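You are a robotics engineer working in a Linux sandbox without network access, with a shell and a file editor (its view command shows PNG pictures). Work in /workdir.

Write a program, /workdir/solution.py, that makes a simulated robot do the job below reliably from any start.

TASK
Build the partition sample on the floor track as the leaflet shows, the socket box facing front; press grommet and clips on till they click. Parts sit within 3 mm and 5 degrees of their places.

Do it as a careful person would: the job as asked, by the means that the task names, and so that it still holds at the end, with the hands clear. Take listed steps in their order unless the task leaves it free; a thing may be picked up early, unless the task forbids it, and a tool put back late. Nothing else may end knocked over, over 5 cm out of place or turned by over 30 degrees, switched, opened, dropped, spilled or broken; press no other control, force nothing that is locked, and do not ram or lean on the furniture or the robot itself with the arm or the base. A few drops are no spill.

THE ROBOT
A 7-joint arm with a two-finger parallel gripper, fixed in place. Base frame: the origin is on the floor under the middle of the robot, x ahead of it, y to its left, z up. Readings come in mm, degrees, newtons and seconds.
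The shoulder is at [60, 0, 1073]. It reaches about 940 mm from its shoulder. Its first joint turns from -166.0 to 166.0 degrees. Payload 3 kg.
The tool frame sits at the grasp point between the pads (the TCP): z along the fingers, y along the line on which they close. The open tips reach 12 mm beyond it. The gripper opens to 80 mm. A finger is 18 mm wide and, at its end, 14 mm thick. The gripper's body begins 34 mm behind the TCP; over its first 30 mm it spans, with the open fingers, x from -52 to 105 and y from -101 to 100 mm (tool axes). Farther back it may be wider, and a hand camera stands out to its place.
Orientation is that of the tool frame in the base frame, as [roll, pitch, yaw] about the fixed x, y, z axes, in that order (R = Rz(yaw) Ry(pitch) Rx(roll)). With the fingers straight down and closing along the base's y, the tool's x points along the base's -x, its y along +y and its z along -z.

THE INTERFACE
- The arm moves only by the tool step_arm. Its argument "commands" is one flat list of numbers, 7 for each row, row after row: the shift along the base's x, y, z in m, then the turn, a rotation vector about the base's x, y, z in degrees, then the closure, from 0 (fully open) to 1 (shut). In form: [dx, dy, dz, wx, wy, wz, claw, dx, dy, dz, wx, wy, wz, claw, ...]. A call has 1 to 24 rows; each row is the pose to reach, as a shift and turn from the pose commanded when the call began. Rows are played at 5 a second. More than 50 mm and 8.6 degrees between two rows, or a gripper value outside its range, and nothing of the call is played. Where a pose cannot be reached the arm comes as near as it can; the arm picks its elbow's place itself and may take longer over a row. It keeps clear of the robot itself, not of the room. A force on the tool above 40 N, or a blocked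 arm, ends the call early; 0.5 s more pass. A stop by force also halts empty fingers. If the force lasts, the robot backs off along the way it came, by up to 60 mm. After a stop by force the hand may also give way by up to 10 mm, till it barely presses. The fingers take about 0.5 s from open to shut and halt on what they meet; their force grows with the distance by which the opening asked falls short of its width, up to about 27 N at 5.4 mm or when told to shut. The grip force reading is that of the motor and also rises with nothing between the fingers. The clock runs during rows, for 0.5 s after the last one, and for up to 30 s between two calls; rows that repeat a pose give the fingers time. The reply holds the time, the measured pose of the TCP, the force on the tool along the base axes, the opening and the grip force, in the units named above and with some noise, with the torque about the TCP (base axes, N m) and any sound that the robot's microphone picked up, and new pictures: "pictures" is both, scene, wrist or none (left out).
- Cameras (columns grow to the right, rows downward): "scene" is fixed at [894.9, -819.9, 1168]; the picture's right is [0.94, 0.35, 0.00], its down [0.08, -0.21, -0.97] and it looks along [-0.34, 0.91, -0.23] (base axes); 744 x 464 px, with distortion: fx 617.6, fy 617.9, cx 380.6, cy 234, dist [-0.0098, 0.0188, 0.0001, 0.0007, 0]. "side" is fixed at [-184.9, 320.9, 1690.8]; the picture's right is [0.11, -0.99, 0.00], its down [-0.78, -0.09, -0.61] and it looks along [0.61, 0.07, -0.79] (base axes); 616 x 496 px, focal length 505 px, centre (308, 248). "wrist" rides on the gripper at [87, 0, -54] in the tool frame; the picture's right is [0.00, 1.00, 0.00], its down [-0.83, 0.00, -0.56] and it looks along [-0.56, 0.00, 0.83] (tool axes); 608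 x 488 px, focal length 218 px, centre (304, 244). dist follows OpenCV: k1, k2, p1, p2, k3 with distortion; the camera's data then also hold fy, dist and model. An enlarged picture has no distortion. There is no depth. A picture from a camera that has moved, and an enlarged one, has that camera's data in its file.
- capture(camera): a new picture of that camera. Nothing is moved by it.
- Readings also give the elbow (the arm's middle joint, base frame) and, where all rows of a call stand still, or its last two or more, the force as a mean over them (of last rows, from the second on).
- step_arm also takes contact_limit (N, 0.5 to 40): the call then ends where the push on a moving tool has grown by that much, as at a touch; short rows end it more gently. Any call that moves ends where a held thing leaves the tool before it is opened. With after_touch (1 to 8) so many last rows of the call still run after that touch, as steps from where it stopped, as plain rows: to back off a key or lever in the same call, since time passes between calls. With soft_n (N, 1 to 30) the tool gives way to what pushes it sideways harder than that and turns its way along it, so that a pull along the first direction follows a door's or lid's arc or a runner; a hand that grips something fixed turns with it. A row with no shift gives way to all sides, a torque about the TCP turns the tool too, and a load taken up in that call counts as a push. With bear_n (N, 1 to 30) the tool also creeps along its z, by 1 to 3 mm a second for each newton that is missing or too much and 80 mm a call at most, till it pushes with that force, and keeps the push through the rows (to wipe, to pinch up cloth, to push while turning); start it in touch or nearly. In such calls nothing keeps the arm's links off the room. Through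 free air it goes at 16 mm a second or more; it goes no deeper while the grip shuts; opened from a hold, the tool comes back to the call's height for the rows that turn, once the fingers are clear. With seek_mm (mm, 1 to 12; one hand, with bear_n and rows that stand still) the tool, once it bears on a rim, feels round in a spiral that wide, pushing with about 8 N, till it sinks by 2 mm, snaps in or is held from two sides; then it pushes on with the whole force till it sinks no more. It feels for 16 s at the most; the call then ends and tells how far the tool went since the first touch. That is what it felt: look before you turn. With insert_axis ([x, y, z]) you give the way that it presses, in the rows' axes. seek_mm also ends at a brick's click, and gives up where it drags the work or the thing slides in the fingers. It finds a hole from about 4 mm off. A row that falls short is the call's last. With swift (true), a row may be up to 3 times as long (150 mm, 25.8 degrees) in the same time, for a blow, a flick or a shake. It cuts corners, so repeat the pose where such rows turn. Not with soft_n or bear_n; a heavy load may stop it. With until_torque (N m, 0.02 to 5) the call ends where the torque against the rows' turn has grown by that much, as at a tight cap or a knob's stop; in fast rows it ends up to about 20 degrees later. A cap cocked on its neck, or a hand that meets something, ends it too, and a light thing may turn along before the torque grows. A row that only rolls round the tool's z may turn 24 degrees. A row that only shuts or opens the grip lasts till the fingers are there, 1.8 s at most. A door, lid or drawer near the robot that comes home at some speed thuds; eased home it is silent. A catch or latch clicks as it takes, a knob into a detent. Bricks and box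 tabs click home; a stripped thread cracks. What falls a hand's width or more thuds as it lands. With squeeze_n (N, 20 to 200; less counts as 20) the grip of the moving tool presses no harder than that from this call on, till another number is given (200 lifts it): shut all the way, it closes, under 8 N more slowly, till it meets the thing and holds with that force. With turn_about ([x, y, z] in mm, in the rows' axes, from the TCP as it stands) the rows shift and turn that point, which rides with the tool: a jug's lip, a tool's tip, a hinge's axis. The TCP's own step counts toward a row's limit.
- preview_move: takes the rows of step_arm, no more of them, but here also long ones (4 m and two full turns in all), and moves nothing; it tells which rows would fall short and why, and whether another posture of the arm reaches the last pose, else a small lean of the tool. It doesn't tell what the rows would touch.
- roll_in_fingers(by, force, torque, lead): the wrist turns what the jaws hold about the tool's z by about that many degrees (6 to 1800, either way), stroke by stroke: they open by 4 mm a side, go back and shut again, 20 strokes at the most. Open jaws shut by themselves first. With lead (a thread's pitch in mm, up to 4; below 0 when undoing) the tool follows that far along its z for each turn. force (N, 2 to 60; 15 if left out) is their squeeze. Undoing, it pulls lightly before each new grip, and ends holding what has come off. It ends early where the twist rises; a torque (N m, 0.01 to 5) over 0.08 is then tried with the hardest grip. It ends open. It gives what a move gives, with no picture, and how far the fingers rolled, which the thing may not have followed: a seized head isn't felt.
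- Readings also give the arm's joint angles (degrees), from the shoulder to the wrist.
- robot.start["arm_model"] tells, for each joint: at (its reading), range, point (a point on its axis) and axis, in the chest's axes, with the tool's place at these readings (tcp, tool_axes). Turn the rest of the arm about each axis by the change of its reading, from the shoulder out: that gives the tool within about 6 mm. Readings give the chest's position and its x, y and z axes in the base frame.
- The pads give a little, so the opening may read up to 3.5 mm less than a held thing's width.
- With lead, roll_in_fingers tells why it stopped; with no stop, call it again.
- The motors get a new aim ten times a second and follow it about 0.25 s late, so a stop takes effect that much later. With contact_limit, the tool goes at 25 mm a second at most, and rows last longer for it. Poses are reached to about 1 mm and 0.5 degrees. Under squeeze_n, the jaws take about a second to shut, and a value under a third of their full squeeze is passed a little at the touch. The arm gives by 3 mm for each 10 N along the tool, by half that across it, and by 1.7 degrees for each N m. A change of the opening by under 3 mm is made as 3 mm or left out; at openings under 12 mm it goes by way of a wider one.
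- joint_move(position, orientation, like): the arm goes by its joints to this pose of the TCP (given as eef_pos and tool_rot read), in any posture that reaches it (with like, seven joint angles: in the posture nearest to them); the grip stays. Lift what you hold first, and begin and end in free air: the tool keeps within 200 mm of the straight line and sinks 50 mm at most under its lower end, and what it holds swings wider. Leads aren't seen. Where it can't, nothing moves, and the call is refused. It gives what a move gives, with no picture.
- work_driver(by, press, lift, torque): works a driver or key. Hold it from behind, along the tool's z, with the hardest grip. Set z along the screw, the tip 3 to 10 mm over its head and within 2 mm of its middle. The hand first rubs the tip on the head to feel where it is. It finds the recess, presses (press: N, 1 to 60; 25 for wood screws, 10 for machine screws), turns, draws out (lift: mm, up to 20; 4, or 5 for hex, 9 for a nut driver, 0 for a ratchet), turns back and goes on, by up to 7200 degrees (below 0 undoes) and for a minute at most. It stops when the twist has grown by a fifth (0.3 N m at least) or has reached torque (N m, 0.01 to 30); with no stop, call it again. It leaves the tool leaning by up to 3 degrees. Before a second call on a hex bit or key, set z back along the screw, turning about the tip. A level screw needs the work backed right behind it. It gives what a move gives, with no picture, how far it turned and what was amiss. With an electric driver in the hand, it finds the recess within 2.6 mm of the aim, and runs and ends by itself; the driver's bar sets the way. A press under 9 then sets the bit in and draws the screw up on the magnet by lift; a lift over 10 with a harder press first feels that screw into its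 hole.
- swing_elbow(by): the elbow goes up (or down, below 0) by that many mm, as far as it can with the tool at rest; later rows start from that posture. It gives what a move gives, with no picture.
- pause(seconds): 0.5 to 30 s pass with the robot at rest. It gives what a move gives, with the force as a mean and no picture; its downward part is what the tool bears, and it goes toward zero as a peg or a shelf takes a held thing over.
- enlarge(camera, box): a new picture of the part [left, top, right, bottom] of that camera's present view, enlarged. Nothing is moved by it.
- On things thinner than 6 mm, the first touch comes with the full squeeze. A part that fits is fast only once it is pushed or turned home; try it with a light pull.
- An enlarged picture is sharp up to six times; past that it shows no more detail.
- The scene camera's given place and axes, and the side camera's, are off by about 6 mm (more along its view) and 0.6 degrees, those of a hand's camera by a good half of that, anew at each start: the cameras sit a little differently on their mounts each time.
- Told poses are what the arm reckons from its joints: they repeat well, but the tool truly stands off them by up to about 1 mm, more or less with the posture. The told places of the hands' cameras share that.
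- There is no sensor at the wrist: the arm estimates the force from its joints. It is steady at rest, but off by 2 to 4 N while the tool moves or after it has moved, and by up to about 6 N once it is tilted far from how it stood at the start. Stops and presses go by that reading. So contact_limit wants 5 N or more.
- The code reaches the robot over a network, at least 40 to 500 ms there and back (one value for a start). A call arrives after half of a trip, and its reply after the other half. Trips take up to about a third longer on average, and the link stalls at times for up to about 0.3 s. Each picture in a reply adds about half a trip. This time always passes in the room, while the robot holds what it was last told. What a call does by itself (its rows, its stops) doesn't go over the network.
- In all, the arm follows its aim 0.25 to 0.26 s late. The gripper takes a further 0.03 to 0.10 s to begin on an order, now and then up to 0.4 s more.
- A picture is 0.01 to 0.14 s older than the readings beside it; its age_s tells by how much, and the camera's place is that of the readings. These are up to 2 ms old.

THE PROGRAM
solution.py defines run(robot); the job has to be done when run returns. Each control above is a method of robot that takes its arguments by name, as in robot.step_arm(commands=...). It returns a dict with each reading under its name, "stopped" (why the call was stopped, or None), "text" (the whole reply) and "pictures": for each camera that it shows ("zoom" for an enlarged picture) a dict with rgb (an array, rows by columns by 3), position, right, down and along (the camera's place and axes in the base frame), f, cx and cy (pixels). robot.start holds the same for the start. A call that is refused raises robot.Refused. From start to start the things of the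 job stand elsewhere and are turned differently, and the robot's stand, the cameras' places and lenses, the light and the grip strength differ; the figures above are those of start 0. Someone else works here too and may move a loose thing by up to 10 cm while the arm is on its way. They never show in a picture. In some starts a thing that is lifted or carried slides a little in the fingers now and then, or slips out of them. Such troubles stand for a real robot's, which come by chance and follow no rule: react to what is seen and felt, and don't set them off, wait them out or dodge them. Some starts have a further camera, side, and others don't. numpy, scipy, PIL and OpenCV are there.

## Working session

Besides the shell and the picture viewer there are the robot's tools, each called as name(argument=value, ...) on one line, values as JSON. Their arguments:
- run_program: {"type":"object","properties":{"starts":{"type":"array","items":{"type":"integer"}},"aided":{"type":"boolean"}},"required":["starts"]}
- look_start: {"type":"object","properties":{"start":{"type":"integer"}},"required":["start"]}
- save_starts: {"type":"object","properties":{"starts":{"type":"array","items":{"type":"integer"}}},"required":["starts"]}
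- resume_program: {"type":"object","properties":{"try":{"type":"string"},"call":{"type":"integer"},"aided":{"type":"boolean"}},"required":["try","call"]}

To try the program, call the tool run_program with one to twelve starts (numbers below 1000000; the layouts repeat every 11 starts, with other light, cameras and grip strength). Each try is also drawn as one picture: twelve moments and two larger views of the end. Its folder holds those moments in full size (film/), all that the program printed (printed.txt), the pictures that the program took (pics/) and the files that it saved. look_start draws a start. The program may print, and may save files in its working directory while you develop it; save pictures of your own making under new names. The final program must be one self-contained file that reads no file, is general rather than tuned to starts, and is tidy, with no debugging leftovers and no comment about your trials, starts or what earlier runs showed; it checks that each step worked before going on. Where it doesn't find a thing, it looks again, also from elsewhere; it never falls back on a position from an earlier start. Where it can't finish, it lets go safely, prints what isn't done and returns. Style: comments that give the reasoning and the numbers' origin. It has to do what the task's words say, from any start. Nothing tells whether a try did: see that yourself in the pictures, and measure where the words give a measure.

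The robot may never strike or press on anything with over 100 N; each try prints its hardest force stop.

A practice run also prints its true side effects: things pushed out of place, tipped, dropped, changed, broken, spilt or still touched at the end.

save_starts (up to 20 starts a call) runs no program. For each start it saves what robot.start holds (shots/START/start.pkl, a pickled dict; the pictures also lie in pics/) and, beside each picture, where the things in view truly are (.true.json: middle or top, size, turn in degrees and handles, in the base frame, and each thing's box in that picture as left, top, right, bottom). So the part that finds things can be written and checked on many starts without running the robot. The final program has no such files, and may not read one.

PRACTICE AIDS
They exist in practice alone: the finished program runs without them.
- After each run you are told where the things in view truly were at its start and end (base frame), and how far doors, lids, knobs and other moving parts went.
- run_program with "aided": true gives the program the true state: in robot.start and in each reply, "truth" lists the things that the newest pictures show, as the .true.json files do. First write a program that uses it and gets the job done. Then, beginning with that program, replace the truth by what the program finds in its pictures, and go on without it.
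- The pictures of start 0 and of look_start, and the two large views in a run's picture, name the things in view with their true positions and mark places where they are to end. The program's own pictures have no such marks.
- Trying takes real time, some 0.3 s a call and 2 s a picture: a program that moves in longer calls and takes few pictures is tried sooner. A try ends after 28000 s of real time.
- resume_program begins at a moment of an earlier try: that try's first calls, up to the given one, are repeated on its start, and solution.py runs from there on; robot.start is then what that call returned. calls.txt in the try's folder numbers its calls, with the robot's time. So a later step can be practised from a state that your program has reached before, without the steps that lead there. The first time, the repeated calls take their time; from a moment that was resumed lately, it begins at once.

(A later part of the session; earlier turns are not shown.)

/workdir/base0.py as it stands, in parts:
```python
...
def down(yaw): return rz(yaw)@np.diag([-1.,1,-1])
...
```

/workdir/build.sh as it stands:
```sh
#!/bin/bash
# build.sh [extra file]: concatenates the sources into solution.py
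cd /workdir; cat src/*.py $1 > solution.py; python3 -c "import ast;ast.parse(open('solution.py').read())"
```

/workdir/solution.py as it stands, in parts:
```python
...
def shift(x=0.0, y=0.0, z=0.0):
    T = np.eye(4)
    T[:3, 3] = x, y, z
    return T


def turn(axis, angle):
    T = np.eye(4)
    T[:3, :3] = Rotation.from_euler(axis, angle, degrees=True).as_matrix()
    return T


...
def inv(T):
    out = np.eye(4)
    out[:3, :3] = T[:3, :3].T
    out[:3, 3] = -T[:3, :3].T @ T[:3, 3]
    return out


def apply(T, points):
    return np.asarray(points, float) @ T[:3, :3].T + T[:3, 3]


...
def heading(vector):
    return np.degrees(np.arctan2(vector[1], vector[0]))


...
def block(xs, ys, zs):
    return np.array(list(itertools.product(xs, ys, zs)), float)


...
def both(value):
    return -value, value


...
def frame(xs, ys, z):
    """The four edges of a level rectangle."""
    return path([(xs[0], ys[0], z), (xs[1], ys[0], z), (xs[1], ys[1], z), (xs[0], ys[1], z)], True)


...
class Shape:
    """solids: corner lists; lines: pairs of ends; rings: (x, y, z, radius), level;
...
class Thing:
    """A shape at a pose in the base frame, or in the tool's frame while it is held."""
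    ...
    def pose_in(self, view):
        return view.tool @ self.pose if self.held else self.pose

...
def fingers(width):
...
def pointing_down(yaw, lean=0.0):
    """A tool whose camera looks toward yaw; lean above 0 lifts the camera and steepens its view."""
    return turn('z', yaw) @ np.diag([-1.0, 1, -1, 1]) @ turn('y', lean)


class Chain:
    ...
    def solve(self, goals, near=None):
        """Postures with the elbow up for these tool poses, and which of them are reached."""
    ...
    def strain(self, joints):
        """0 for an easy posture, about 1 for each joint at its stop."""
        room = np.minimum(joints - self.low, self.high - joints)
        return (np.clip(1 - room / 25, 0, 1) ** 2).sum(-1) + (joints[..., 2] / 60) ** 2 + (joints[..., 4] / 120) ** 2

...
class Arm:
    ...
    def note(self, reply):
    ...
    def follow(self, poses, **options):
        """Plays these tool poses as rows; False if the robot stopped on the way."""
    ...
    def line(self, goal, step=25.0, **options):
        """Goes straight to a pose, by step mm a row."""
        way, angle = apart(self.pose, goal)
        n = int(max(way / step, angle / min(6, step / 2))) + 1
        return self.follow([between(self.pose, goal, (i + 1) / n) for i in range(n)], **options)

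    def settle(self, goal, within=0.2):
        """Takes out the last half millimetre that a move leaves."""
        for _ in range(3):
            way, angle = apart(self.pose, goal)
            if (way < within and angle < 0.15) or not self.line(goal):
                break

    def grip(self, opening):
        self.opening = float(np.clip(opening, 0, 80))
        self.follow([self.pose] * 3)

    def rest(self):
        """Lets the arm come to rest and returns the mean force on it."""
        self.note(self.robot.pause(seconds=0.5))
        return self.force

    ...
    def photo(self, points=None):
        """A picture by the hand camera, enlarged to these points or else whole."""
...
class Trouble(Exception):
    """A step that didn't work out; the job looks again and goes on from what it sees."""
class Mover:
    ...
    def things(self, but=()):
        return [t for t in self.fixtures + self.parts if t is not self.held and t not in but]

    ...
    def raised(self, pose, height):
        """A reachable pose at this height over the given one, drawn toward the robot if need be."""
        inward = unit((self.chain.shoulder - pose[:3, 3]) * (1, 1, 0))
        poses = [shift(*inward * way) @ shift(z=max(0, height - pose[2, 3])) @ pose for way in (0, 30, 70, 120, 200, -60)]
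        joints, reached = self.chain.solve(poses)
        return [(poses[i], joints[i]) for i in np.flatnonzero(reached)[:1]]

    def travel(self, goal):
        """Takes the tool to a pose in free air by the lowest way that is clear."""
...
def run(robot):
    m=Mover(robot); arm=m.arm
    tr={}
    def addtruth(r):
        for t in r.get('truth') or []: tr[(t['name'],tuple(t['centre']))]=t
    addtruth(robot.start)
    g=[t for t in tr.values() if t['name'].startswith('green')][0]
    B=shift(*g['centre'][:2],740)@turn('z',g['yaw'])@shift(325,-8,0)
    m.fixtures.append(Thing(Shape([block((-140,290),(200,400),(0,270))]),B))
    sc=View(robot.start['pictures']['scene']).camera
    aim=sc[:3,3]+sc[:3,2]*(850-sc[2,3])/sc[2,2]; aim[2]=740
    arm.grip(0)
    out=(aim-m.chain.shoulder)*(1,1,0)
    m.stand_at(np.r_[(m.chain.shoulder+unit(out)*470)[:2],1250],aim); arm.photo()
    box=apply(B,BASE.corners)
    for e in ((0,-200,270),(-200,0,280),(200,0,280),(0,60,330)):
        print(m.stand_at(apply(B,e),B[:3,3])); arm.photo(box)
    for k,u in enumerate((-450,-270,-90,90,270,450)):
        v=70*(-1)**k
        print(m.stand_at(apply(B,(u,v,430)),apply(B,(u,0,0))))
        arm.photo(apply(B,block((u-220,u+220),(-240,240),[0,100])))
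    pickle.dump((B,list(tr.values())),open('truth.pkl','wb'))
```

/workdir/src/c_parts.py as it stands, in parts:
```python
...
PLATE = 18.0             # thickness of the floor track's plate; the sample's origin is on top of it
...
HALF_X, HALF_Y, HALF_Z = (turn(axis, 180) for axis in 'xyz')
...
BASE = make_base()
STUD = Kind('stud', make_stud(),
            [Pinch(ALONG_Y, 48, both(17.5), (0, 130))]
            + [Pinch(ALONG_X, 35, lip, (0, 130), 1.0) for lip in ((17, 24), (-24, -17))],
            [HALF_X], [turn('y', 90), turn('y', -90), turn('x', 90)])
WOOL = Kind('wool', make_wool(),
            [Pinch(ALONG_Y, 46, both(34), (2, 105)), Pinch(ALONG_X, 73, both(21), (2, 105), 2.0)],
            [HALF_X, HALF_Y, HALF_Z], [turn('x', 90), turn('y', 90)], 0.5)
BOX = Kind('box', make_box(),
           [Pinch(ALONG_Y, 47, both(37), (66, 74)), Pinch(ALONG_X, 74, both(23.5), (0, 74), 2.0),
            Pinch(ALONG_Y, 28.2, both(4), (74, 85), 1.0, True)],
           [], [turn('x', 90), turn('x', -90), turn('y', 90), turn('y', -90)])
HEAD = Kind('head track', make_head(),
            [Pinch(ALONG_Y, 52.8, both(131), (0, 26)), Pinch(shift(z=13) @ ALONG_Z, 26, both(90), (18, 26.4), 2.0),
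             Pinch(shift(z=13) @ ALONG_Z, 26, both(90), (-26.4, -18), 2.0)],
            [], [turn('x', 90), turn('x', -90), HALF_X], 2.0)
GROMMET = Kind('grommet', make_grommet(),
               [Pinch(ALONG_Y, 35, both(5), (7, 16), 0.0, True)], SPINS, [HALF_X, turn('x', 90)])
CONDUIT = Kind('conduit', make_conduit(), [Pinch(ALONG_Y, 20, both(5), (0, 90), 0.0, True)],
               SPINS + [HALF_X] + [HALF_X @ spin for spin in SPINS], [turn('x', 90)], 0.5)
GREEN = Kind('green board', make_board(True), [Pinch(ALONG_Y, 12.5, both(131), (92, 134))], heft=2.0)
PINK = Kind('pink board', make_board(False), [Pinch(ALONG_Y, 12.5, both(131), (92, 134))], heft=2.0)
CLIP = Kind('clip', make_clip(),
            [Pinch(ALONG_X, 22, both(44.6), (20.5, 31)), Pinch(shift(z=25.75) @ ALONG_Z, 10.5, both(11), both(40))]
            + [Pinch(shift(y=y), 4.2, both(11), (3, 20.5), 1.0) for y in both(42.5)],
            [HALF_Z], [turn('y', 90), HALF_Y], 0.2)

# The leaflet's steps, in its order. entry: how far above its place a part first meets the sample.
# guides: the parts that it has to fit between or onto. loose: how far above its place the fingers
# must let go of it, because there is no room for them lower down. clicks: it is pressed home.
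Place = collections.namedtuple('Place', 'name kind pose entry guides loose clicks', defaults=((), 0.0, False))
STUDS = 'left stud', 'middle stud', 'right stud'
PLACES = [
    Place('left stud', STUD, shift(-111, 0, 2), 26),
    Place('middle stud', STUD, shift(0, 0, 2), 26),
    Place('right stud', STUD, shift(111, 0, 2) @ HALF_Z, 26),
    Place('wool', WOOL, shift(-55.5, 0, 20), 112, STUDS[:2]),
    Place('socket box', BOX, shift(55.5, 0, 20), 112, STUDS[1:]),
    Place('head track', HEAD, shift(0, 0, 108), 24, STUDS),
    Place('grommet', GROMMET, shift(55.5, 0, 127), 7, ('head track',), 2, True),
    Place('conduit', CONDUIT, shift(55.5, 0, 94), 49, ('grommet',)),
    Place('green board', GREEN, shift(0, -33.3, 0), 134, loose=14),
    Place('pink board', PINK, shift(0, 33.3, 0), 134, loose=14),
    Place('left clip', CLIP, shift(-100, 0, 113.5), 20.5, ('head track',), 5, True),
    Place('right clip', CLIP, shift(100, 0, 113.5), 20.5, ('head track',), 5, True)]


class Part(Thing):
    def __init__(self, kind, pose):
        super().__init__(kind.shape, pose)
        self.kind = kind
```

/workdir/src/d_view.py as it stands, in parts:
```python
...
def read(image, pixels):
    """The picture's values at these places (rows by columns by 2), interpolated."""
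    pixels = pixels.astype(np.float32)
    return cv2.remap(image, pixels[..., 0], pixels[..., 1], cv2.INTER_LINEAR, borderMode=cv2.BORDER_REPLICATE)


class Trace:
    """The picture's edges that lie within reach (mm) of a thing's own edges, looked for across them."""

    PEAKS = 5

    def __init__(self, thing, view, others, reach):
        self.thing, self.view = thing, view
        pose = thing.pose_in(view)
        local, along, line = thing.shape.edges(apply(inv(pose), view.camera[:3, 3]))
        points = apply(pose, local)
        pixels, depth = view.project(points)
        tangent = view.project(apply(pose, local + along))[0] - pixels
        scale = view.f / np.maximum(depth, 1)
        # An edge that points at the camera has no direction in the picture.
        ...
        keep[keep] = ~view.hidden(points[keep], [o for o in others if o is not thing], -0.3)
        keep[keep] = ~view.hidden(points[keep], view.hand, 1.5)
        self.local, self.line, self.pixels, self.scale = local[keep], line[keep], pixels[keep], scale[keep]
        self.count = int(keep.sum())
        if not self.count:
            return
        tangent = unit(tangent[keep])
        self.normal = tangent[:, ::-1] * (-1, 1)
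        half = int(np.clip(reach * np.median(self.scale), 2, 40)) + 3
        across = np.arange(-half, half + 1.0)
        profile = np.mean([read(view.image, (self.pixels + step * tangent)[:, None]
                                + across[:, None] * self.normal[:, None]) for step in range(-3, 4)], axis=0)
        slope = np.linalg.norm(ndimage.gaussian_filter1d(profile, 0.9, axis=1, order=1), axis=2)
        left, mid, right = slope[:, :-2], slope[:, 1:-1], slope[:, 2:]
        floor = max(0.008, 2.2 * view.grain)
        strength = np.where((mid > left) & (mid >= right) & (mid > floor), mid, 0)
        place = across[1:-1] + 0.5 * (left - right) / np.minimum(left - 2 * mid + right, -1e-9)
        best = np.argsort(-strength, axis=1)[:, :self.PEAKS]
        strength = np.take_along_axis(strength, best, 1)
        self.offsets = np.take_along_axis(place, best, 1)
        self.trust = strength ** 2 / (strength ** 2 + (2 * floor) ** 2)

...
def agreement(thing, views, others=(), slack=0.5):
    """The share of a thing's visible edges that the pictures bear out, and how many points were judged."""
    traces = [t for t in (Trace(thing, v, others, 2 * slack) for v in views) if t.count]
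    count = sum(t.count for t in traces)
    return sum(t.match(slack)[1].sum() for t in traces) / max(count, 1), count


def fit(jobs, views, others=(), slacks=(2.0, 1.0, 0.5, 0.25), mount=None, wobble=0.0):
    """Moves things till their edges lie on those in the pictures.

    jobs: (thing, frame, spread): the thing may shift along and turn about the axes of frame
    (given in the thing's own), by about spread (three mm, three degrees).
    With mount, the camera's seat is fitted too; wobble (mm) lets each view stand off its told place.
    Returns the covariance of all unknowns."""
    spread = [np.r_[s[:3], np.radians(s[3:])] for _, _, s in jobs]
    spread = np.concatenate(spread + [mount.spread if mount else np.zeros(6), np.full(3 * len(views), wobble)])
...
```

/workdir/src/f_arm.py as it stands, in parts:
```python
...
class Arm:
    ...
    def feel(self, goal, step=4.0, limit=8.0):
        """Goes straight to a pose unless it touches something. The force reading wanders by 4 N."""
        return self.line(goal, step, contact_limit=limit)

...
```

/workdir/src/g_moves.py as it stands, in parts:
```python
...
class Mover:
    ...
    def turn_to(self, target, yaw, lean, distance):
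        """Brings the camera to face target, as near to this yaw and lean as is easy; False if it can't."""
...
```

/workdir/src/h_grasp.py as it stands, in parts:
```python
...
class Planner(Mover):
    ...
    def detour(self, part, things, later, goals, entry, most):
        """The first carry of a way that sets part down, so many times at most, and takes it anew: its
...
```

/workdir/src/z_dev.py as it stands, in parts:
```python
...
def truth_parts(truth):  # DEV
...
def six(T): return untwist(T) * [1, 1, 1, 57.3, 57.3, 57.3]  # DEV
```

```bash
cd /workdir; pgrep -af t3.py; cat v/p1.txt v/p2.txt | grep -v "tilt 0/0.* [0-9]\..s" | grep -v "^[a-z ]* [0-9]* [0-9.]*s$"; cat src/h_grasp.py
```

```text
2275 timeout 1500 python3 -u t3.py 0 1 2 3 4
2276 timeout 1500 python3 -u t3.py 7 9 10 5 6 8
=== start 0 12 base r 540
   stuck clip 69.9s
   stuck clip 69.6s
   stuck clip 67.7s
   stuck clip 61.8s
   EARLY clip 3 cost 5.3 w 10 d 7 at [-17.4 -19.   25.8] tilt 10/2 camz -0.17 r 656 [247.  96.  -7.] 29.1s
=== start 7 12 base r 432
right stud   cost 3.8 w 48 d 16 at [-10.5   0.  126.5] tilt 5/5 camz -0.09 r 486 2.3s
head track   cost 5.4 w 53 d 22 at [-3.3  0.  20. ] tilt 25/25 camz 0.42 r 276 3.5s
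   detour    cost 2.4 w 10 d 16 at [-7.8 -6.9 25.8] tilt 5/5 camz 0.09 r 343 [-296. -136.   -7.] 11.1s
   detour    cost 14.1 w 4 d 12 at [-15.1  42.5  11.6] tilt 30/48 camz -0.50 r 444 [276.  91. -18.] 17.1s
left clip    cost 2.3 w 22 d 10 at [ 0.   0.  33.5] tilt 0/0 camz -0.00 r 540 20.7s
   detour    cost 13.5 w 4 d 10 at [-17.3 -42.5  12.8] tilt 30/48 camz -0.50 r 536 [-304. -149.  -18.] 6.9s
right clip   cost 3.1 w 22 d 12 at [ 0.  31.4 31.7] tilt 5/5 camz 0.09 r 489 10.7s
=== start 9 12 base r 556
right stud   cost 3.5 w 48 d 22 at [ -7.5   0.  122.1] tilt 15/15 camz -0.26 r 840 1.6s
head track   cost 2.1 w 53 d 22 at [-0.3  0.  16.7] tilt 5/5 camz 0.09 r 379 1.1s
grommet      cost 8.6 w 35 d 10 at [ 0.7 -0.4 20.6] tilt 20/20 camz 0.34 r 675 3.3s
   detour    cost 2.5 w 10 d 16 at [ -9.3 -15.5  25.8] tilt 15/3 camz -0.26 r 525 [272. 105.  -7.] 9.9s
   detour    cost 12.9 w 4 d 12 at [-15.1  42.5  11.6] tilt 30/48 camz -0.50 r 697 [287. 101. -18.] 15.0s
left clip    cost 2.3 w 22 d 10 at [-0.  -0.  33.5] tilt 0/0 camz 0.00 r 654 18.0s
   detour    cost 14.2 w 4 d 12 at [-15.1  42.5  11.6] tilt 30/48 camz -0.50 r 427 [287. 101. -18.] 5.5s
right clip   cost 3.1 w 22 d 12 at [ -0.  -31.4  31.7] tilt 5/5 camz 0.09 r 682 9.3s
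=== start 10 12 base r 618
grommet      cost 7.8 w 35 d 7 at [-4.5  2.6 21. ] tilt 10/10 camz 0.17 r 745 2.9s
pink board   cost 5.4 w 12 d 10 at [  6.8  -0.  138.3] tilt 15/15 camz -0.26 r 834 0.4s
   detour    cost 1.7 w 10 d 16 at [-7.  -6.1 25.8] tilt 0/0 camz -0.00 r 444 [ -98. -143.   -7.] 13.6s
   detour    cost 13.6 w 4 d 12 at [-15.1  42.5  11.6] tilt 30/48 camz -0.50 r 513 [-113. -139.  -18.] 18.9s
left clip    cost 2.3 w 22 d 10 at [ 0.   0.  33.5] tilt 0/0 camz 0.00 r 543 22.3s
   detour    cost 13.2 w 4 d 12 at [-15.1  42.5  11.6] tilt 30/48 camz -0.50 r 606 [-113. -139.  -18.] 6.9s
right clip   cost 3.1 w 22 d 12 at [ -0.  -31.4  31.7] tilt 5/5 camz 0.09 r 513 11.8s
=== start 5 12 base r 588
right stud   cost 1.5 w 48 d 22 at [  0.3  -0.  120.8] tilt 5/5 camz 0.09 r 794 0.9s
   detour    cost 14.6 w 4 d 10 at [-17.8  42.5  13.3] tilt 35/43 camz -0.57 r 437 [-363. -137.  -18.] 6.2s
   detour    cost 13.5 w 4 d 12 at [-15.1  42.5  11.6] tilt 30/48 camz -0.50 r 645 [-363. -137.  -18.] 5.6s
right clip   cost 3.1 w 22 d 12 at [ 0.  31.4 31.7] tilt 5/5 camz 0.09 r 604 8.9s
=== start 6 12 base r 595
# ---------------------------------------------------------------------------
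# Choosing a grasp that suits both where a part is and where it is to go.
# ---------------------------------------------------------------------------

SPARE = 16.0             # the fingers come down this much wider than the part
LET_GO = 7.0             # and open by this much to let go of it
STAND_OFF = 14.0         # the last look at a part is taken with the fingertips this far from it
# The hand's underside for a part between the fingers: from x, to x, and its z, with 3 mm to spare.
UNDERSIDE = (-24, 24, -31), (-56, -22, -39), (71, 116, -45), (-49, 49, -105)

Grasps = collections.namedtuple('Grasps', 'pose width depth touch size cost')
Plan = collections.namedtuple('Plan', 'cost grasp width depth goal number')


def pinch_grasps(shape, pinch, axes):
    """Slides the pads over a pinch's faces, from every direction."""
    cell = max(0.75, np.sqrt(np.ptp(pinch.xs) * np.ptp(pinch.zs)) / 45)
    xs, zs = (np.linspace(*span, 2 * int(np.ptp(span) / cell) + 1)[1::2] for span in (pinch.xs, pinch.zs))
    face = block(xs, [0], zs)
    cell_area = np.ptp(pinch.xs) * np.ptp(pinch.zs) / len(face)
    for lean, flip in itertools.product(range(0, 360, 10 if pinch.round else 5), (0, 180)):
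        tool = pointing_down(flip, lean)
        seen, body = apply(inv(tool), face), apply(inv(axes @ tool), shape.skeleton)
        beside = body[(np.abs(body[:, 1]) > pinch.width / 2 + 1) & (np.abs(body[:, 1]) < pinch.width / 2 + 34)]
        low, high = seen[:, 0].min(), seen[:, 0].max()
        for x in np.linspace(low, high, 2 * (3 if pinch.round else 13) + 1)[1:-1]:
            strip = seen[np.abs(seen[:, 0] - x) < 9]
            deepest = min([beside[np.abs(beside[:, 0] - x) < 9.8, 2].min(initial=np.inf) - 13]
                          + [body[(body[:, 0] > x + a) & (body[:, 0] < x + b), 2].min(initial=np.inf) - z
                             for a, b, z in UNDERSIDE])
            for depth in (7, 9.5, 12, 16, 22):
                z = strip[:, 2].min() - cell / 2 + depth - 12
                under = strip[np.abs(strip[:, 2] - z - 3) < 9]
                if z > deepest or len(under) * cell_area < 45:
                    continue
                touch = under.mean(0)
                size = np.linalg.norm(under - touch, axis=1).mean()
                # Prefer much of the pad in touch, about its middle, and a reserve for sliding.
                cost = pinch.cost + 120 / (len(under) * cell_area) + 8 / depth + (abs(touch[0] - x) / 4) ** 2
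                yield axes @ tool @ shift(x, 0, z), pinch.width, depth, apply(axes @ tool, touch), size, cost


@functools.lru_cache(maxsize=None)
def grasps_of(kind):
    """All the ways to pinch a kind of part, in its own frame."""
    found = [grasp for pinch in kind.pinches for spin in (range(0, 180, 15) if pinch.round and kind is BOX else [0])
             for grasp in pinch_grasps(kind.shape, pinch, turn('z', spin) @ pinch.axes)]
    return Grasps(*map(np.array, zip(*found)))


class Planner(Mover):
    trodden = np.zeros((0, 3))       # points at which things have stood on the bench

    def on_bench(self, kind, turned, x=0.0, y=0.0):
        """The pose of a part so turned that lies on the bench with its middle at x, y."""
        pose = turned @ shift(*-kind.shape.middle)
        return shift(x, y, self.bench - apply(pose, kind.shape.corners)[:, 2].min()) @ pose

    def awkwardness(self, kind, pose):
        """For each grasp, how bad it is with the part at this pose; inf if the hand would meet the bench."""
        grasps = grasps_of(kind)
        up = pose[2] @ grasps.pose                  # the tool's axes' heights, and its own
        tilt = np.degrees(np.arccos(np.clip(-up[:, 2], -1, 1)))
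        body = (up[:, :3] @ np.vstack([PALM.corners, CAMERA.corners]).T).min(1)
        tips = 12 * up[:, 2] - 9 * np.abs(up[:, 0]) - (grasps.width / 2 + SPARE / 2 + 14) * np.abs(up[:, 1])
        spare = up[:, 3] - self.bench + np.minimum(body - 1.5, tips)
        lever = np.linalg.norm(np.cross(grasps.touch - kind.shape.middle, pose[2, :3]), axis=1)
        cost = (tilt / 25) ** 2 + 0.2 * kind.heft * lever / grasps.size + np.maximum(0, 4 - spare) / 4
        return np.where((tilt < 62) & (spare > 1.5), cost, np.inf)

    def rated(self, kind, poses):
        """The awkwardness of every grasp at each of these poses, inf where it is out of reach."""
        grasps, known = grasps_of(kind), {}
        for pose in poses:
            if pose[2].round(2).tobytes() not in known:
                known[pose[2].round(2).tobytes()] = self.awkwardness(kind, pose)
        return np.array([np.where(self.chain.may_reach(pose @ grasps.pose), known[pose[2].round(2).tobytes()], np.inf)
                         for pose in poses])

    def best_tool(self, tools, costs, width, depth, rise, things):
        """Of these tool poses, the one that the hand can best come to, leave, and rise from
        by rise mm: its cost and its number."""
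        tried = np.flatnonzero(costs < np.inf)
        joints, reached = self.chain.solve(np.vstack([tools[tried], shift(z=rise) @ tools[tried]]))
        joints = joints.reshape(2, -1, 7)
        costs = np.where(reached.reshape(2, -1).all(0), costs[tried] + 0.4 * self.chain.strain(joints).sum(0), np.inf)
        best = np.inf, None
        for n in np.argsort(costs):
            if costs[n] + 0.3 >= best[0]:
                break
            tool = tools[tried[n]]
            back = tool @ shift(z=-depth - STAND_OFF)
            ways = [tool, between(tool, back, 0.5)] + [shift(z=z) @ back for z in (0, 30, 60, 90)]
            least = min(10.0, self.arm_room(joints[:, n], things) - 10)
            for pose in ways + [shift(z=z) @ tool for z in range(20, int(rise), 20)]:
                least = clearance(hand_at(pose, width), things + [STAND], least)
            if least >= 1:
                best = min(best, (costs[n] + 3 / least, tried[n]), key=lambda option: option[0])
        return best

    def plan(self, part, things, goals, entry=10.0):
        """The best grasp for bringing part, among things, to one of the goals from entry mm above it."""
        kind, grasps = part.kind, grasps_of(part.kind)
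        starts, goals = part.pose @ np.array(kind.twins), np.array(goals)
        taking, putting = self.rated(kind, starts), 1.5 * self.rated(kind, goals)
        bound = grasps.cost + taking.min(0) + putting.min(0) + 0.6
        best, tries = None, 0
        for i in np.argsort(bound)[:2000]:
            if bound[i] >= (best.cost if best else np.inf) or tries >= (40 if best else 200):
                break
            pose, width, depth = grasps.pose[i], grasps.width[i], grasps.depth[i]
            sides = ((starts @ pose, taking[:, i], min(80, width + SPARE), depth, 35, things),
                     (goals @ pose, putting[:, i], width + LET_GO, depth, entry + 30, things))
            # Most grasps that fail do so where the hand ends up, which is quickly tested.
            if not all(any(clearance(hand_at(tool, opening), things, 1) >= 1 for tool in tools[costs < np.inf])
                       for tools, costs, opening, *_ in sides):
                continue
            tries += 1
            take, s = self.best_tool(*sides[0])
            put, g = self.best_tool(*sides[1]) if s is not None else (np.inf, None)
            if grasps.cost[i] + take + put < (best.cost if best else np.inf):
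                twin = kind.twins[s]
                best = Plan(grasps.cost[i] + take + put, twin @ pose, width, depth, goals[g] @ inv(twin), g)
        return best

    def spots(self, part, things):
        """Free places on the bench, the roomiest and handiest first. The bench is known
        to lie under all that is inside the outline of what has stood on it."""
        outline = ConvexHull(self.trodden[:, :2]).equations
        low, high = self.trodden.min(0), self.trodden.max(0)
        grid = block(np.arange(low[0], high[0], 20), np.arange(low[1], high[1], 20), [self.bench + 10])
        inside = -(grid[:, :2] @ outline[:, :2].T + outline[:, 2]).max(1)
        room = np.min([t.shape.gap(apply(inv(t.pose), grid)) for t in things], axis=0)
        reach = np.linalg.norm((grid - self.chain.shoulder)[:, :2], axis=1)
        worth = np.minimum(room, 190) - 0.3 * np.abs(reach - 540) - np.maximum(0, part.shape.radius + 20 - inside)
        worth[(room < part.shape.radius + 12) | (inside < 0.6 * part.shape.radius)] = -np.inf
        found = []
        for i in np.argsort(-worth):
            if worth[i] > -np.inf and all(np.linalg.norm(grid[i, :2] - other) > 70 for other in found):
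                found.append(grid[i, :2])
        return found[:2]

    def stages(self, kind, goals):
        """The ways in which a part can lie on the bench: how many carries each is from the goals, the
        turn, and the turns from which it can be let go. A clip rocks onto its legs from a lean of
        25 degrees (its middle of mass is 24 mm over feet 22 mm long), so 12 are safe."""
        rests = {}
        for rest, twin in itertools.product(kind.rests, kind.twins):
            rests.setdefault(tuple((rest @ twin)[2, :3].round(2) + 0.0), rest @ twin)
        leans = [np.eye(4)] + [turn(axis, a) for axis in 'xy' for a in both(12) if kind in (CLIP, GROMMET)]
        left = [(rest, [lean @ rest for lean in leans]) for rest in rests.values()]
        useful = np.any([(goal @ grasps_of(kind).pose)[:, 2, 2] < -np.cos(np.radians(35)) for goal in goals], axis=0)
        found = []
        for carries in (1, 2, 3):
            next_to = [stage for stage in left
                       if (useful & (self.awkwardness(kind, self.on_bench(kind, stage[0])) < np.inf)).any()]
            left = [stage for stage in left if not any(stage is other for other in next_to)]
            for rest, releases in next_to:
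                found.append((carries, rest, releases))
                for release in releases:
                    useful = useful | (self.awkwardness(kind, self.on_bench(kind, release)) < np.inf)
        return found

    def detour(self, part, things, later, goals, entry, most):
        """The first carry of a way that sets part down, so many times at most, and takes it anew: its
        plan and where the part will lie. later: what will stand around at the last carry."""
        kind = part.kind
        spots = self.spots(part, things + later)
        for carries, rest, releases in self.stages(kind, goals):
            places = [(spot, turn('z', yaw)) for spot in spots for yaw in range(0, 360, 30)]
            for _ in range(4 if places and carries <= most else 0):
                stops = [self.on_bench(kind, yaw @ release, *spot) for spot, yaw in places for release in releases]
                plan = self.plan(part, things, stops)
                if not plan:
                    break
                spot, yaw = places.pop(plan.number // len(releases))
                there = Part(kind, self.on_bench(kind, yaw @ rest, *spot) @ inv(stops[plan.number]) @ plan.goal)
                if (self.plan(there, later, goals, entry) if carries == 1
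                        else self.detour(there, things, later, goals, entry, carries - 1)):
                    return plan, there.pose
        return None
```

```bash
cd /workdir; pkill -f t3.py; python3 - <<'EOF'
s=open('src/d_view.py').read()
s=s.replace("    PEAKS = 5\n\n","")
s=s.replace("np.median(self.scale), 2, 40)) + 3","np.median(self.scale), 2, 80)) + 3")
s=s.replace("[:, :self.PEAKS]","[:, :4 + half // 8]")
s=s.replace('''def fit(jobs,''','''def search(thing, axes, moves, odds, views, others=(), reach=15.0, slack=0.8):
    """Tries many moves of a thing at once (poses in axes, each with its odds) and makes the best."""
    score = np.zeros(len(moves))
    for view in views:
        trace = Trace(thing, view, others, reach)
        some = np.arange(0, trace.count, 1 + trace.count // 150)
        if not trace.count:
            continue
        poses = inv(view.camera) @ thing.pose_in(view) @ axes @ moves @ inv(axes)
        seen = trace.local[some] @ poses[:, :3, :3].transpose(0, 2, 1) + poses[:, None, :3, 3]
        pixels = view.centre - 0.5 + view.f * seen[..., :2] / np.maximum(seen[..., 2:], 1)
        across = ((pixels - trace.pixels[some]) * trace.normal[some]).sum(-1)
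        misses = (trace.offsets[some] - across[..., None]) / trace.scale[some, None] / slack
        score += (trace.trust[some] / (1 + misses ** 2)).max(-1).mean(-1)
    thing.pose = thing.pose @ axes @ moves[np.argmax(score * odds)] @ inv(axes)


def fit(jobs,''')
open('src/d_view.py','w').write(s)

s=open('src/c_parts.py').read()
a=s.index("# The leaflet's steps"); b=s.index("class Part(")
s=s[:a]+'''# The leaflet's steps, in its order. entry: how far above its place a part first meets the sample.
# guides: the parts that it has to fit between or onto, and along: in which of x and y they bind it.
# loose: how far above its place the fingers let go of it, as there is no room for them lower down.
Place = collections.namedtuple('Place', 'name kind pose entry guides along loose clicks',
                               defaults=((), (1, 1), 0.0, False))
STUDS = 'left stud', 'middle stud', 'right stud'
PLACES = [
    Place('left stud', STUD, shift(-111, 0, 2), 26),
    Place('middle stud', STUD, shift(0, 0, 2), 26),
    Place('right stud', STUD, shift(111, 0, 2) @ HALF_Z, 26),
    Place('wool', WOOL, shift(-55.5, 0, 20), 112, STUDS[:2], (1, 0)),
    Place('socket box', BOX, shift(55.5, 0, 20), 112, STUDS[1:], (1, 0)),
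    Place('head track', HEAD, shift(0, 0, 108), 24, STUDS, (0, 1)),
    Place('grommet', GROMMET, shift(55.5, 0, 127), 7, ['head track'], loose=2, clicks=True),
    Place('conduit', CONDUIT, shift(55.5, 0, 94), 49, ['grommet']),
    Place('green board', GREEN, shift(0, -33.3, 0), 134, loose=14),
    Place('pink board', PINK, shift(0, 33.3, 0), 134, loose=14),
    Place('left clip', CLIP, shift(-100, 0, 113.5), 20.5, ['head track'], loose=5, clicks=True),
    Place('right clip', CLIP, shift(100, 0, 113.5), 20.5, ['head track'], loose=5, clicks=True)]
PLACE = {place.name: place for place in PLACES}


'''+s[b:]
open('src/c_parts.py','w').write(s)
EOF
cat > src/i_handle.py <<'EOF'
# ---------------------------------------------------------------------------
# Taking a part, and putting it in.
# ---------------------------------------------------------------------------


def level_axes(thing):
    """The room's axes at a thing's middle, in its own frame."""
    return inv(thing.pose) @ shift(*thing.middle)


def outline(*things, margin=8.0):
    """Points that a picture of these things has to take in."""
    return np.vstack([apply(t.pose, block(*zip(t.shape.low - margin, t.shape.high + margin))) for t in things])


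# A part can slide between the pads, along the tool's x and z, and swing about the line between them.
SLIDES = block(np.arange(-9, 9.1, 1.5), np.arange(-6, 15.1, 1.5), np.arange(-21, 21.1, 1.5))
SLIDE_MOVES = np.array([shift(x, 0, z) @ turn('y', angle) for x, z, angle in SLIDES])
SLIDE_ODDS = 1 - 0.06 * np.minimum(1, np.linalg.norm(SLIDES, axis=1) / 6)


class Handler(Planner):

    def __init__(self, robot):
        super().__init__(robot)
        self.base = self.home = None     # the floor track, and its pose as first measured
        self.built = {}                  # the parts that are in, by the name of their place

    def in_room(self, part):
        return Thing(part.shape, self.arm.pose @ part.pose) if part.held else part

    def take(self, part, plan):
        arm = self.arm
        arm.opening = min(80.0, plan.width + SPARE)

        def tool(back=0.0):
            return part.pose @ plan.grasp @ shift(z=-back)

        back = plan.depth + STAND_OFF
        arm.follow([arm.pose] * 2)
        over = self.raised(shift(z=40) @ tool(back), TALLEST + 20)
        if not over:
            raise Trouble('the %s is out of reach' % part.kind.name)
        self.travel(over[0])
        arm.rest()
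        views = [arm.photo(outline(part, margin=60))]
        self.confirm(part, views)
        if not arm.feel(tool(back), 5):
            raise Trouble('the hand met something on its way to the %s' % part.kind.name)
        arm.rest()
        views.append(arm.photo(outline(part)))
        self.confirm(part, views[1:])
        if not (arm.feel(tool(back), 5) and arm.feel(tool(), 3)):
            arm.line(tool(back), 10)
            raise Trouble('the fingers met something at the %s' % part.kind.name)
        arm.settle(tool())
        # The squeeze is at its full 27 N when the opening asked is 5.4 mm short.
        arm.grip(plan.width - 6 if plan.width > 20 else 0)
        trace('grip', part.kind.name, plan.width, arm.width, arm.squeeze, arm.force, 'off', six(inv(tool()) @ arm.pose))  # DEV
        if not plan.width - 4.5 < arm.width < plan.width + 2 or arm.width < 1:
            arm.grip(min(80.0, plan.width + SPARE))
            arm.line(tool(back), 10)
            raise Trouble('the fingers did not close on the %s as they should' % part.kind.name)
        self.held, self.grip_width = part, arm.width
        part.pose, part.held = inv(plan.grasp), True
        if not arm.line(shift(z=35) @ arm.pose, 6):
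            raise Trouble('the %s did not come away' % part.kind.name)
        arm.rest()
        self.check_hold([arm.photo(outline(self.in_room(part)))])

    def confirm(self, part, views):
        was = part.pose
        others = self.things()
        fit([(part, level_axes(part), (2, 2, 0.5, 0.7, 0.7, 2))], views, others)
        trace('confirm', part.kind.name, six(inv(was) @ part.pose), agreement(part, views, others), views[-1].number)  # DEV

    def check_hold(self, views):
        """Measures how the part sits between the fingers."""
        part, arm = self.held, self.arm
        if arm.width < self.grip_width - 1.5:
            raise Trouble('the %s slipped out of the fingers' % part.kind.name)
        was = part.pose
        search(part, inv(part.pose), SLIDE_MOVES, SLIDE_ODDS, views)
        found = part.pose  # DEV
        fit([(part, inv(part.pose), (1.5, 0.5, 1.5, 0.7, 2, 1))], views, slacks=(1.0, 0.5, 0.25))
        trace('hold', part.kind.name, six(found @ inv(was))[[0, 2, 4]], six(part.pose @ inv(was)), agreement(part, views), views[-1].number, arm.width)  # DEV

    def let_go(self, plan, lies):
        """Opens the fingers and draws them back; the part is expected at lies."""
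        arm, part = self.arm, self.held
        self.held, part.held, part.pose = None, False, lies
        arm.grip(max(plan.width + LET_GO, 14))
        arm.line(arm.pose @ shift(z=-plan.depth - STAND_OFF), 6)

    def set_down(self, plan, lies):
        """Puts the held part on the bench."""
        arm, part = self.arm, self.held
        self.travel(shift(z=25) @ plan.goal @ inv(part.pose))
        arm.rest()
        self.check_hold([arm.photo(outline(self.in_room(part)))])
        arm.feel(shift(z=6) @ plan.goal @ inv(part.pose), 4)
        arm.feel(shift(z=-0.5) @ plan.goal @ inv(part.pose), 1.5)
        trace('set down', six(inv(plan.goal) @ arm.pose @ part.pose), arm.stopped, arm.force)  # DEV
        arm.photo(outline(self.in_room(part)))  # DEV
        self.let_go(plan, lies)
        arm.line(shift(z=40) @ arm.pose, 15)
        arm.rest()
        view = arm.photo(outline(part, margin=30))
        fit([(part, level_axes(part), (5, 5, 0.3, 0.3, 0.3, 4))], [view], self.things(), (4, 2, 1, 0.5))
        trace('lies', six(inv(lies) @ part.pose), agreement(part, [view], self.things()), view.number)  # DEV

    def refit(self, views, names):
        """The arm's reckoning is off by up to 1 mm, differently in each posture. So the sample,
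        and these parts of it, are measured anew from the posture in which the work is done."""
        own = {name: inv(self.base.pose) @ part.pose for name, part in self.built.items()}
        self.base.pose = self.home
        others = self.things() + ([self.held] if self.held else [])
        fit([(self.base, np.eye(4), (0.6, 0.6, 0.4, 0.04, 0.04, 0.1))], views, others, (1.0, 0.5, 0.25))
        trace('base', six(inv(self.home) @ self.base.pose), agreement(self.base, views, others), [v.number for v in views])  # DEV
        for name, part in self.built.items():
            part.pose = self.base.pose @ own[name]
        for name in names:
            part = self.built[name]
            fit([(part, np.eye(4), (1, 1, 0.7, 0.7, 0.7, 1))], views, others, (1.5, 1.0, 0.5, 0.25))
            trace('  ', name, six(inv(self.base.pose @ PLACE[name].pose) @ part.pose), agreement(part, views, others))  # DEV

    def guidance(self, place):
        """How far the parts that guide this one stand off their places where it meets them (x, y)."""
        mouth = place.pose[:3, 3] + (0, 0, place.entry)
        offsets = []
        for name in place.guides:
            guide, home = self.built[name], PLACE[name].pose
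            point = np.clip(apply(inv(home), mouth), guide.shape.low, guide.shape.high)
            offsets.append(apply(inv(self.base.pose) @ guide.pose, point) - apply(home, point))
        return np.mean(offsets, axis=0)[:2] * place.along if offsets else np.zeros(2)

    def put(self, place, plan):
        arm, part = self.arm, self.held
        twin = inv(self.home @ shift(z=place.loose) @ place.pose) @ plan.goal
        board = place.kind in (GREEN, PINK)

        def tool(height, aside=(0, 0)):
            return self.base.pose @ shift(*aside, height) @ place.pose @ twin @ inv(part.pose)

        def height():
            return (inv(self.base.pose @ place.pose @ twin) @ arm.pose @ part.pose @ inv(twin))[2, 3]

        def near():
            return Thing(place.kind.shape, self.base.pose @ place.pose)

        # The part hides much of its place, so look from beside it first.
        self.travel(tool(place.entry + 30, (0, -60)))
        arm.rest()
        views = [arm.photo(outline(self.base, near(), *(self.built[name] for name in place.guides)))]
        self.refit(views, place.guides)
        for attempt in range(4):
            self.travel(tool(place.entry + 30)) if not attempt else None
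            arm.line(tool(place.entry + 8), 10)
            arm.rest()
            views = views[:1] + [arm.photo(outline(self.in_room(part), near(), margin=20))]
            self.check_hold(views[1:])
            self.refit(views, place.guides)
            aim = self.guidance(place)
            trace('aim', aim)  # DEV
            outward = np.array([0, np.sign(place.pose[1, 3])]) * board
            arm.settle(tool(place.entry + 5, aim + 3 * outward))
            entries = [place.entry] if not board else [28]
            top, entry = place.entry + 5, entries[0]
            heights = np.r_[np.arange(top, entry + 3, -4.5), np.arange(entry + 3, entry - 4, -1.5),
                            np.arange(entry - 4, place.loose + 4, -4.5)]
            heights = np.r_[heights[heights > place.loose + 4], place.loose + np.array([4, 2.5, 1, -0.3, -1.2])]
            arm.follow([tool(h, aim + outward * np.interp(h, (34, 50), (0.3, 3))) for h in heights], contact_limit=8)
            reached = (inv(self.base.pose) @ arm.pose @ part.pose @ inv(twin))[2, 3] - place.pose[2, 3]
            trace('down', place.name, 'height %.1f' % reached, arm.stopped, arm.force, arm.torque, arm.width, arm.clicks)  # DEV
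            if reached < place.loose + 1.5 or place.clicks and reached < place.entry - 2:
                break
            arm.photo(outline(self.in_room(part), near(), margin=20))  # DEV
            arm.line(tool(place.entry + 8, aim), 6)
        else:
            raise Trouble('the %s does not go in' % place.name)
        self.let_go(plan, arm.pose @ part.pose @ inv(twin) if place.clicks else self.base.pose @ place.pose)
        self.built[place.name] = part
        arm.line(shift(z=30) @ arm.pose, 15)
        arm.rest()
        self.refit([arm.photo(outline(part, margin=40))], [place.name])
        if place.clicks:
            self.press(place)

    def press(self, place):
        """Presses a part home with both fingertips, side by side across the sample."""
        arm, part = self.arm, self.built[place.name]
        top = apply(part.pose, (0, 0, part.shape.high[2]))
        home = apply(self.base.pose @ place.pose, (0, 0, part.shape.high[2]))
        arm.grip(16)
        poses = [shift(*top) @ shift(z=12) @ pointing_down(heading(self.base.pose[:3, 0]) + yaw) for yaw in (0, 180)]
        joints, reached = self.chain.solve(poses)
        tool = poses[np.argmin(np.where(reached, self.chain.strain(joints) + np.abs(joints - arm.joints).max(1) / 200, np.inf))]
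        self.travel(shift(z=25) @ tool)
        arm.settle(shift(z=4) @ tool)
        clicks = arm.clicks
        for depth in np.arange(0, top[2] - home[2] + 14, 1.5):  # DEV
            arm.note(arm.robot.step_arm(commands=[0, 0, -0.0015 if depth else -0.004, 0, 0, 0, 0.8]))  # DEV
            trace('press %.1f over home %.2f' % (depth, arm.pose[2, 3] - 12 - home[2]), arm.force, arm.stopped, arm.clicks)  # DEV
            if arm.clicks > clicks or arm.stopped: trace(arm.text); break  # DEV
        arm.line(shift(z=45) @ tool, 10)
        arm.rest()
        self.refit([arm.photo(outline(part, margin=40))], [place.name])


EOF
cat > x_job.py <<'EOF'
def run(robot):
    m=Handler(robot); arm=m.arm
    tr={}
    for t in robot.start['truth']: tr[(t['name'],tuple(t['centre']))]=t
    m.parts=truth_parts(tr.values())
    g=[p for p in m.parts if p.kind is GREEN][0]; c=[p for p in m.parts if p.kind is CONDUIT][0]
    B=g.pose@shift(325,-8,10)
    m.base=Thing(BASE,B)
    m.fixtures=[m.base,Thing(Shape([np.vstack([block((-140,285),(205,400),[-18]),block((-140,285),(335,345),[250])])]),B),Thing(Shape([block(both(90),(-25,90),(-8,24))]),g.pose),Thing(Shape([block(both(29),both(29),(-8,18))]),c.pose)]
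    m.trodden=np.vstack([apply(t.pose,t.shape.corners) for t in m.things() if t.shape is not GREEN.shape])
    arm.grip(0)
    out=heading(B[:3,3]-m.chain.shoulder)
    V=[]
    for yaw,lean,d in ((0,-20,330),(-90,35,260),(-90,-20,420),(90,-20,330),(90,35,420),(0,30,260)):
        print(m.turn_to(B[:3,3],out+yaw,lean,d)); V.append(arm.photo(outline(m.base)))
    C=fit([(m.base,np.eye(4),(8,8,8,.3,.3,3))],V,m.things(),slacks=(6,4,3,2,1,.5,.25),mount=arm.mount,wobble=.3)
    print('cal',six(inv(B)@m.base.pose),m.base.pose[:3,3],arm.mount.six*[1,1,1,57.3,57.3,57.3],agreement(m.base,V,m.things()),np.sqrt(np.diag(C))[[0,1,2,6,7,8]])
    B=m.home=m.base.pose; m.bench=B[2,3]-PLATE
    S=[]
    for k,u in enumerate((-420,-250,-80,90,260,430)):
        v=60*(-1)**k
        m.turn_to(apply(B,(u,v,0)),heading(B[:3,1]),(20,0)[k%2],440)
        S.append(arm.photo(apply(B,block((u-200,u+200),(-230,240),[0,100]))))
    pickle.dump((B,list(tr.values()),arm.mount.six),open('truth.pkl','wb'))
    for p in m.parts:
        was=p.pose; fit([(p,level_axes(p),(2,2,2,.5,.5,2))],S,m.things(),(2,1,.5)); print(p.kind.name,six(inv(was)@p.pose),agreement(p,S,m.things(),1))
    G=lambda place:[B@shift(z=place.loose)@place.pose@tw for tw in place.kind.twins]
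    for place in PLACES:
        print('=====',place.name,flush=True)
        cands=[p for p in m.parts if p.kind is place.kind and p not in m.built.values()]
        for it in range(4):
            plans=[x for x in [(m.plan(p,m.things([p]),G(place),place.entry),p) for p in cands] if x[0]]
            if plans: break
            p=cands[0]
            plan,lies=m.detour(p,m.things([p]),m.things([p]),G(place),place.entry,3)
            m.take(p,plan); m.set_down(plan,lies)
        plan,p=min(plans,key=lambda x:x[0].cost)
        m.take(p,plan); m.put(place,plan)
    m.turn_to(apply(B,(0,0,80)),heading(B[:3,1]),-20,330); arm.photo(outline(m.base,*m.built.values()))
EOF
./build.sh x_job.py; cp solution.py v/keep_probe.py
```

```text
(no output)
```

run_program(starts=[5], aided=true)

```text
start 5: the program crashed; ended at 765 s after 470 calls; force stops 0; side effects: none; picture: runs/009_start5/film.png
truly, at the start (base frame, mm): steel stud middle [37.0, 671.0, 805.0], turned -46.0 degrees; steel stud middle [161.0, 581.0, 805.0], turned 130.0 degrees; steel stud middle [406.0, 714.0, 805.0], turned 47.0 degrees; wool slab middle [632.0, 119.0, 793.0], turned -66.0 degrees; blue socket box middle [800.0, 156.0, 782.0], turned 179.0 degrees; head track middle [307.0, 353.0, 757.0], turned 126.0 degrees; white conduit middle [668.0, 173.0, 793.0], turned -135.0 degrees; green plasterboard middle [257.0, 646.0, 815.0], turned -45.0 degrees; pink plasterboard middle [302.0, 691.0, 815.0], turned -45.0 degrees; black grommet middle [605.0, 221.0, 748.0], turned 1.0 degrees; orange clip middle [446.0, 163.0, 751.0], turned -138.0 degrees; orange clip middle [729.0, 35.0, 751.0], turned 140.0 degrees
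truly, at the end (base frame, mm): steel stud middle [481.0, 411.0, 825.0], turned -45.0 degrees; steel stud middle [559.0, 332.0, 825.0], turned 135.0 degrees; wool slab middle [443.0, 450.0, 831.0], turned -45.0 degrees; blue socket box middle [521.0, 371.0, 820.0], turned -45.0 degrees; head track middle [481.0, 410.0, 882.0], turned -45.0 degrees; white conduit middle [521.0, 371.0, 895.0], turned 107.0 degrees; green plasterboard middle [458.0, 386.0, 825.0], turned -45.0 degrees; pink plasterboard middle [505.0, 434.0, 825.0], turned -45.0 degrees; black grommet middle [521.0, 371.0, 893.0], turned -44.0 degrees; orange clip middle [491.0, 228.0, 751.0], turned -145.0 degrees; orange clip middle [729.0, 35.0, 751.0], turned 140.0 degrees

   # confirm pink board [0.85 0.14 0.26 0.02 0.14 0.03] (np.float64(0.9727866497589193), 120) 73
   # reply {'mean force': [0.09, 0.62, -0.81]}
   # grip pink board 12.5 12.4 32.6 [ 0.2  0.5 -0.8] off [ 0.11  0.8  -0.82 -0.29 -0.57  0.27]
   # reply {'mean force': [-0.4, -0.09, -3.8]}
   # hold pink board [0.  0.  1.5] [ 0.01 -0.11  0.31 -0.01  0.29 -0.21] (np.float64(0.9718476375136162), 140) 74 12.4
   # travel 13 14 6 room 25 [ 36.8   3.5   7.4 116.5   0.1  60.5 -90.8]
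   # reply {'mean force': [0.37, -0.18, -4.17]}
   # base [ 0.23 -0.79 -0.47 -0.01  0.   -0.01] (np.float64(0.8371370631904576), 283) [75]
   # travel 6 4 6 room 25 [ 40.8  13.4   3.5 103.3  -0.5  63.4 -90.4]
   # reply {'mean force': [-0.51, 0.41, -3.15]}
   # hold pink board [ 0.  0. -0.] [-0.   -0.14 -0.18 -0.06 -0.18 -0.03] (np.float64(0.8696272767162987), 139) 76 12.4
   # base [ 0.23 -0.79 -0.49 -0.01  0.   -0.01] (np.float64(0.827023101399353), 288) [75, 76]
   # aim [0. 0.]
   # down pink board height 12.9 None [-0.1  0.4 -3.4] [-0.12  0.   -0.12] 12.4 0
   # reply {'mean force': [-0.41, 0.16, -1.7]}
   # reply {'mean force': [-1.34, 0.0, -0.93]}
   # base [ 0.2  -0.67 -0.15 -0.   -0.    0.01] (np.float64(0.9510631617756382), 94) [77]
   #    pink board [ 0.07 -0.87  0.19 -0.59  0.36  0.05] (np.float64(0.8738297229408962), 218)
===== left clip
   # reply {'mean force': [-1.36, 0.0, -0.91]}
   # travel 5 12 7 room 25 [  30.    -6.4   -8.6  153.7   -2.5   32.6 -108.6]
   # reply {'mean force': [-0.26, -0.45, -0.79]}
   # confirm clip [ 0.62 -0.2  -0.12  0.07 -0.71  0.24] (np.float64(0.8906096527030811), 237) 78
   # reply {'mean force': [-1.56, -0.98, -1.36]}
   # confirm clip [-0.12  0.85 -0.62 -0.42  0.2  -0.18] (np.float64(0.09864643314624169), 228) 79
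   # reply {'mean force': [-1.71, 0.82, -1.16]}
   # grip clip 10.5 0.0 23.6 [-1.6  0.8 -1.3] off [-0.47  0.54 -0.09 -0.11  0.18  0.32]
   # reply {'mean force': [-1.71, 0.77, -1.22]}
Traceback (most recent call last):
  File "solution.py", line 1381, in run
    m.take(p,plan); m.set_down(plan,lies)
    ~~~~~~^^^^^^^^
  File "solution.py", line 1179, in take
    raise Trouble('the fingers did not close on the %s as they should' % part.kind.name)
<run_path>.Trouble: the fingers did not close on the clip as they should
```

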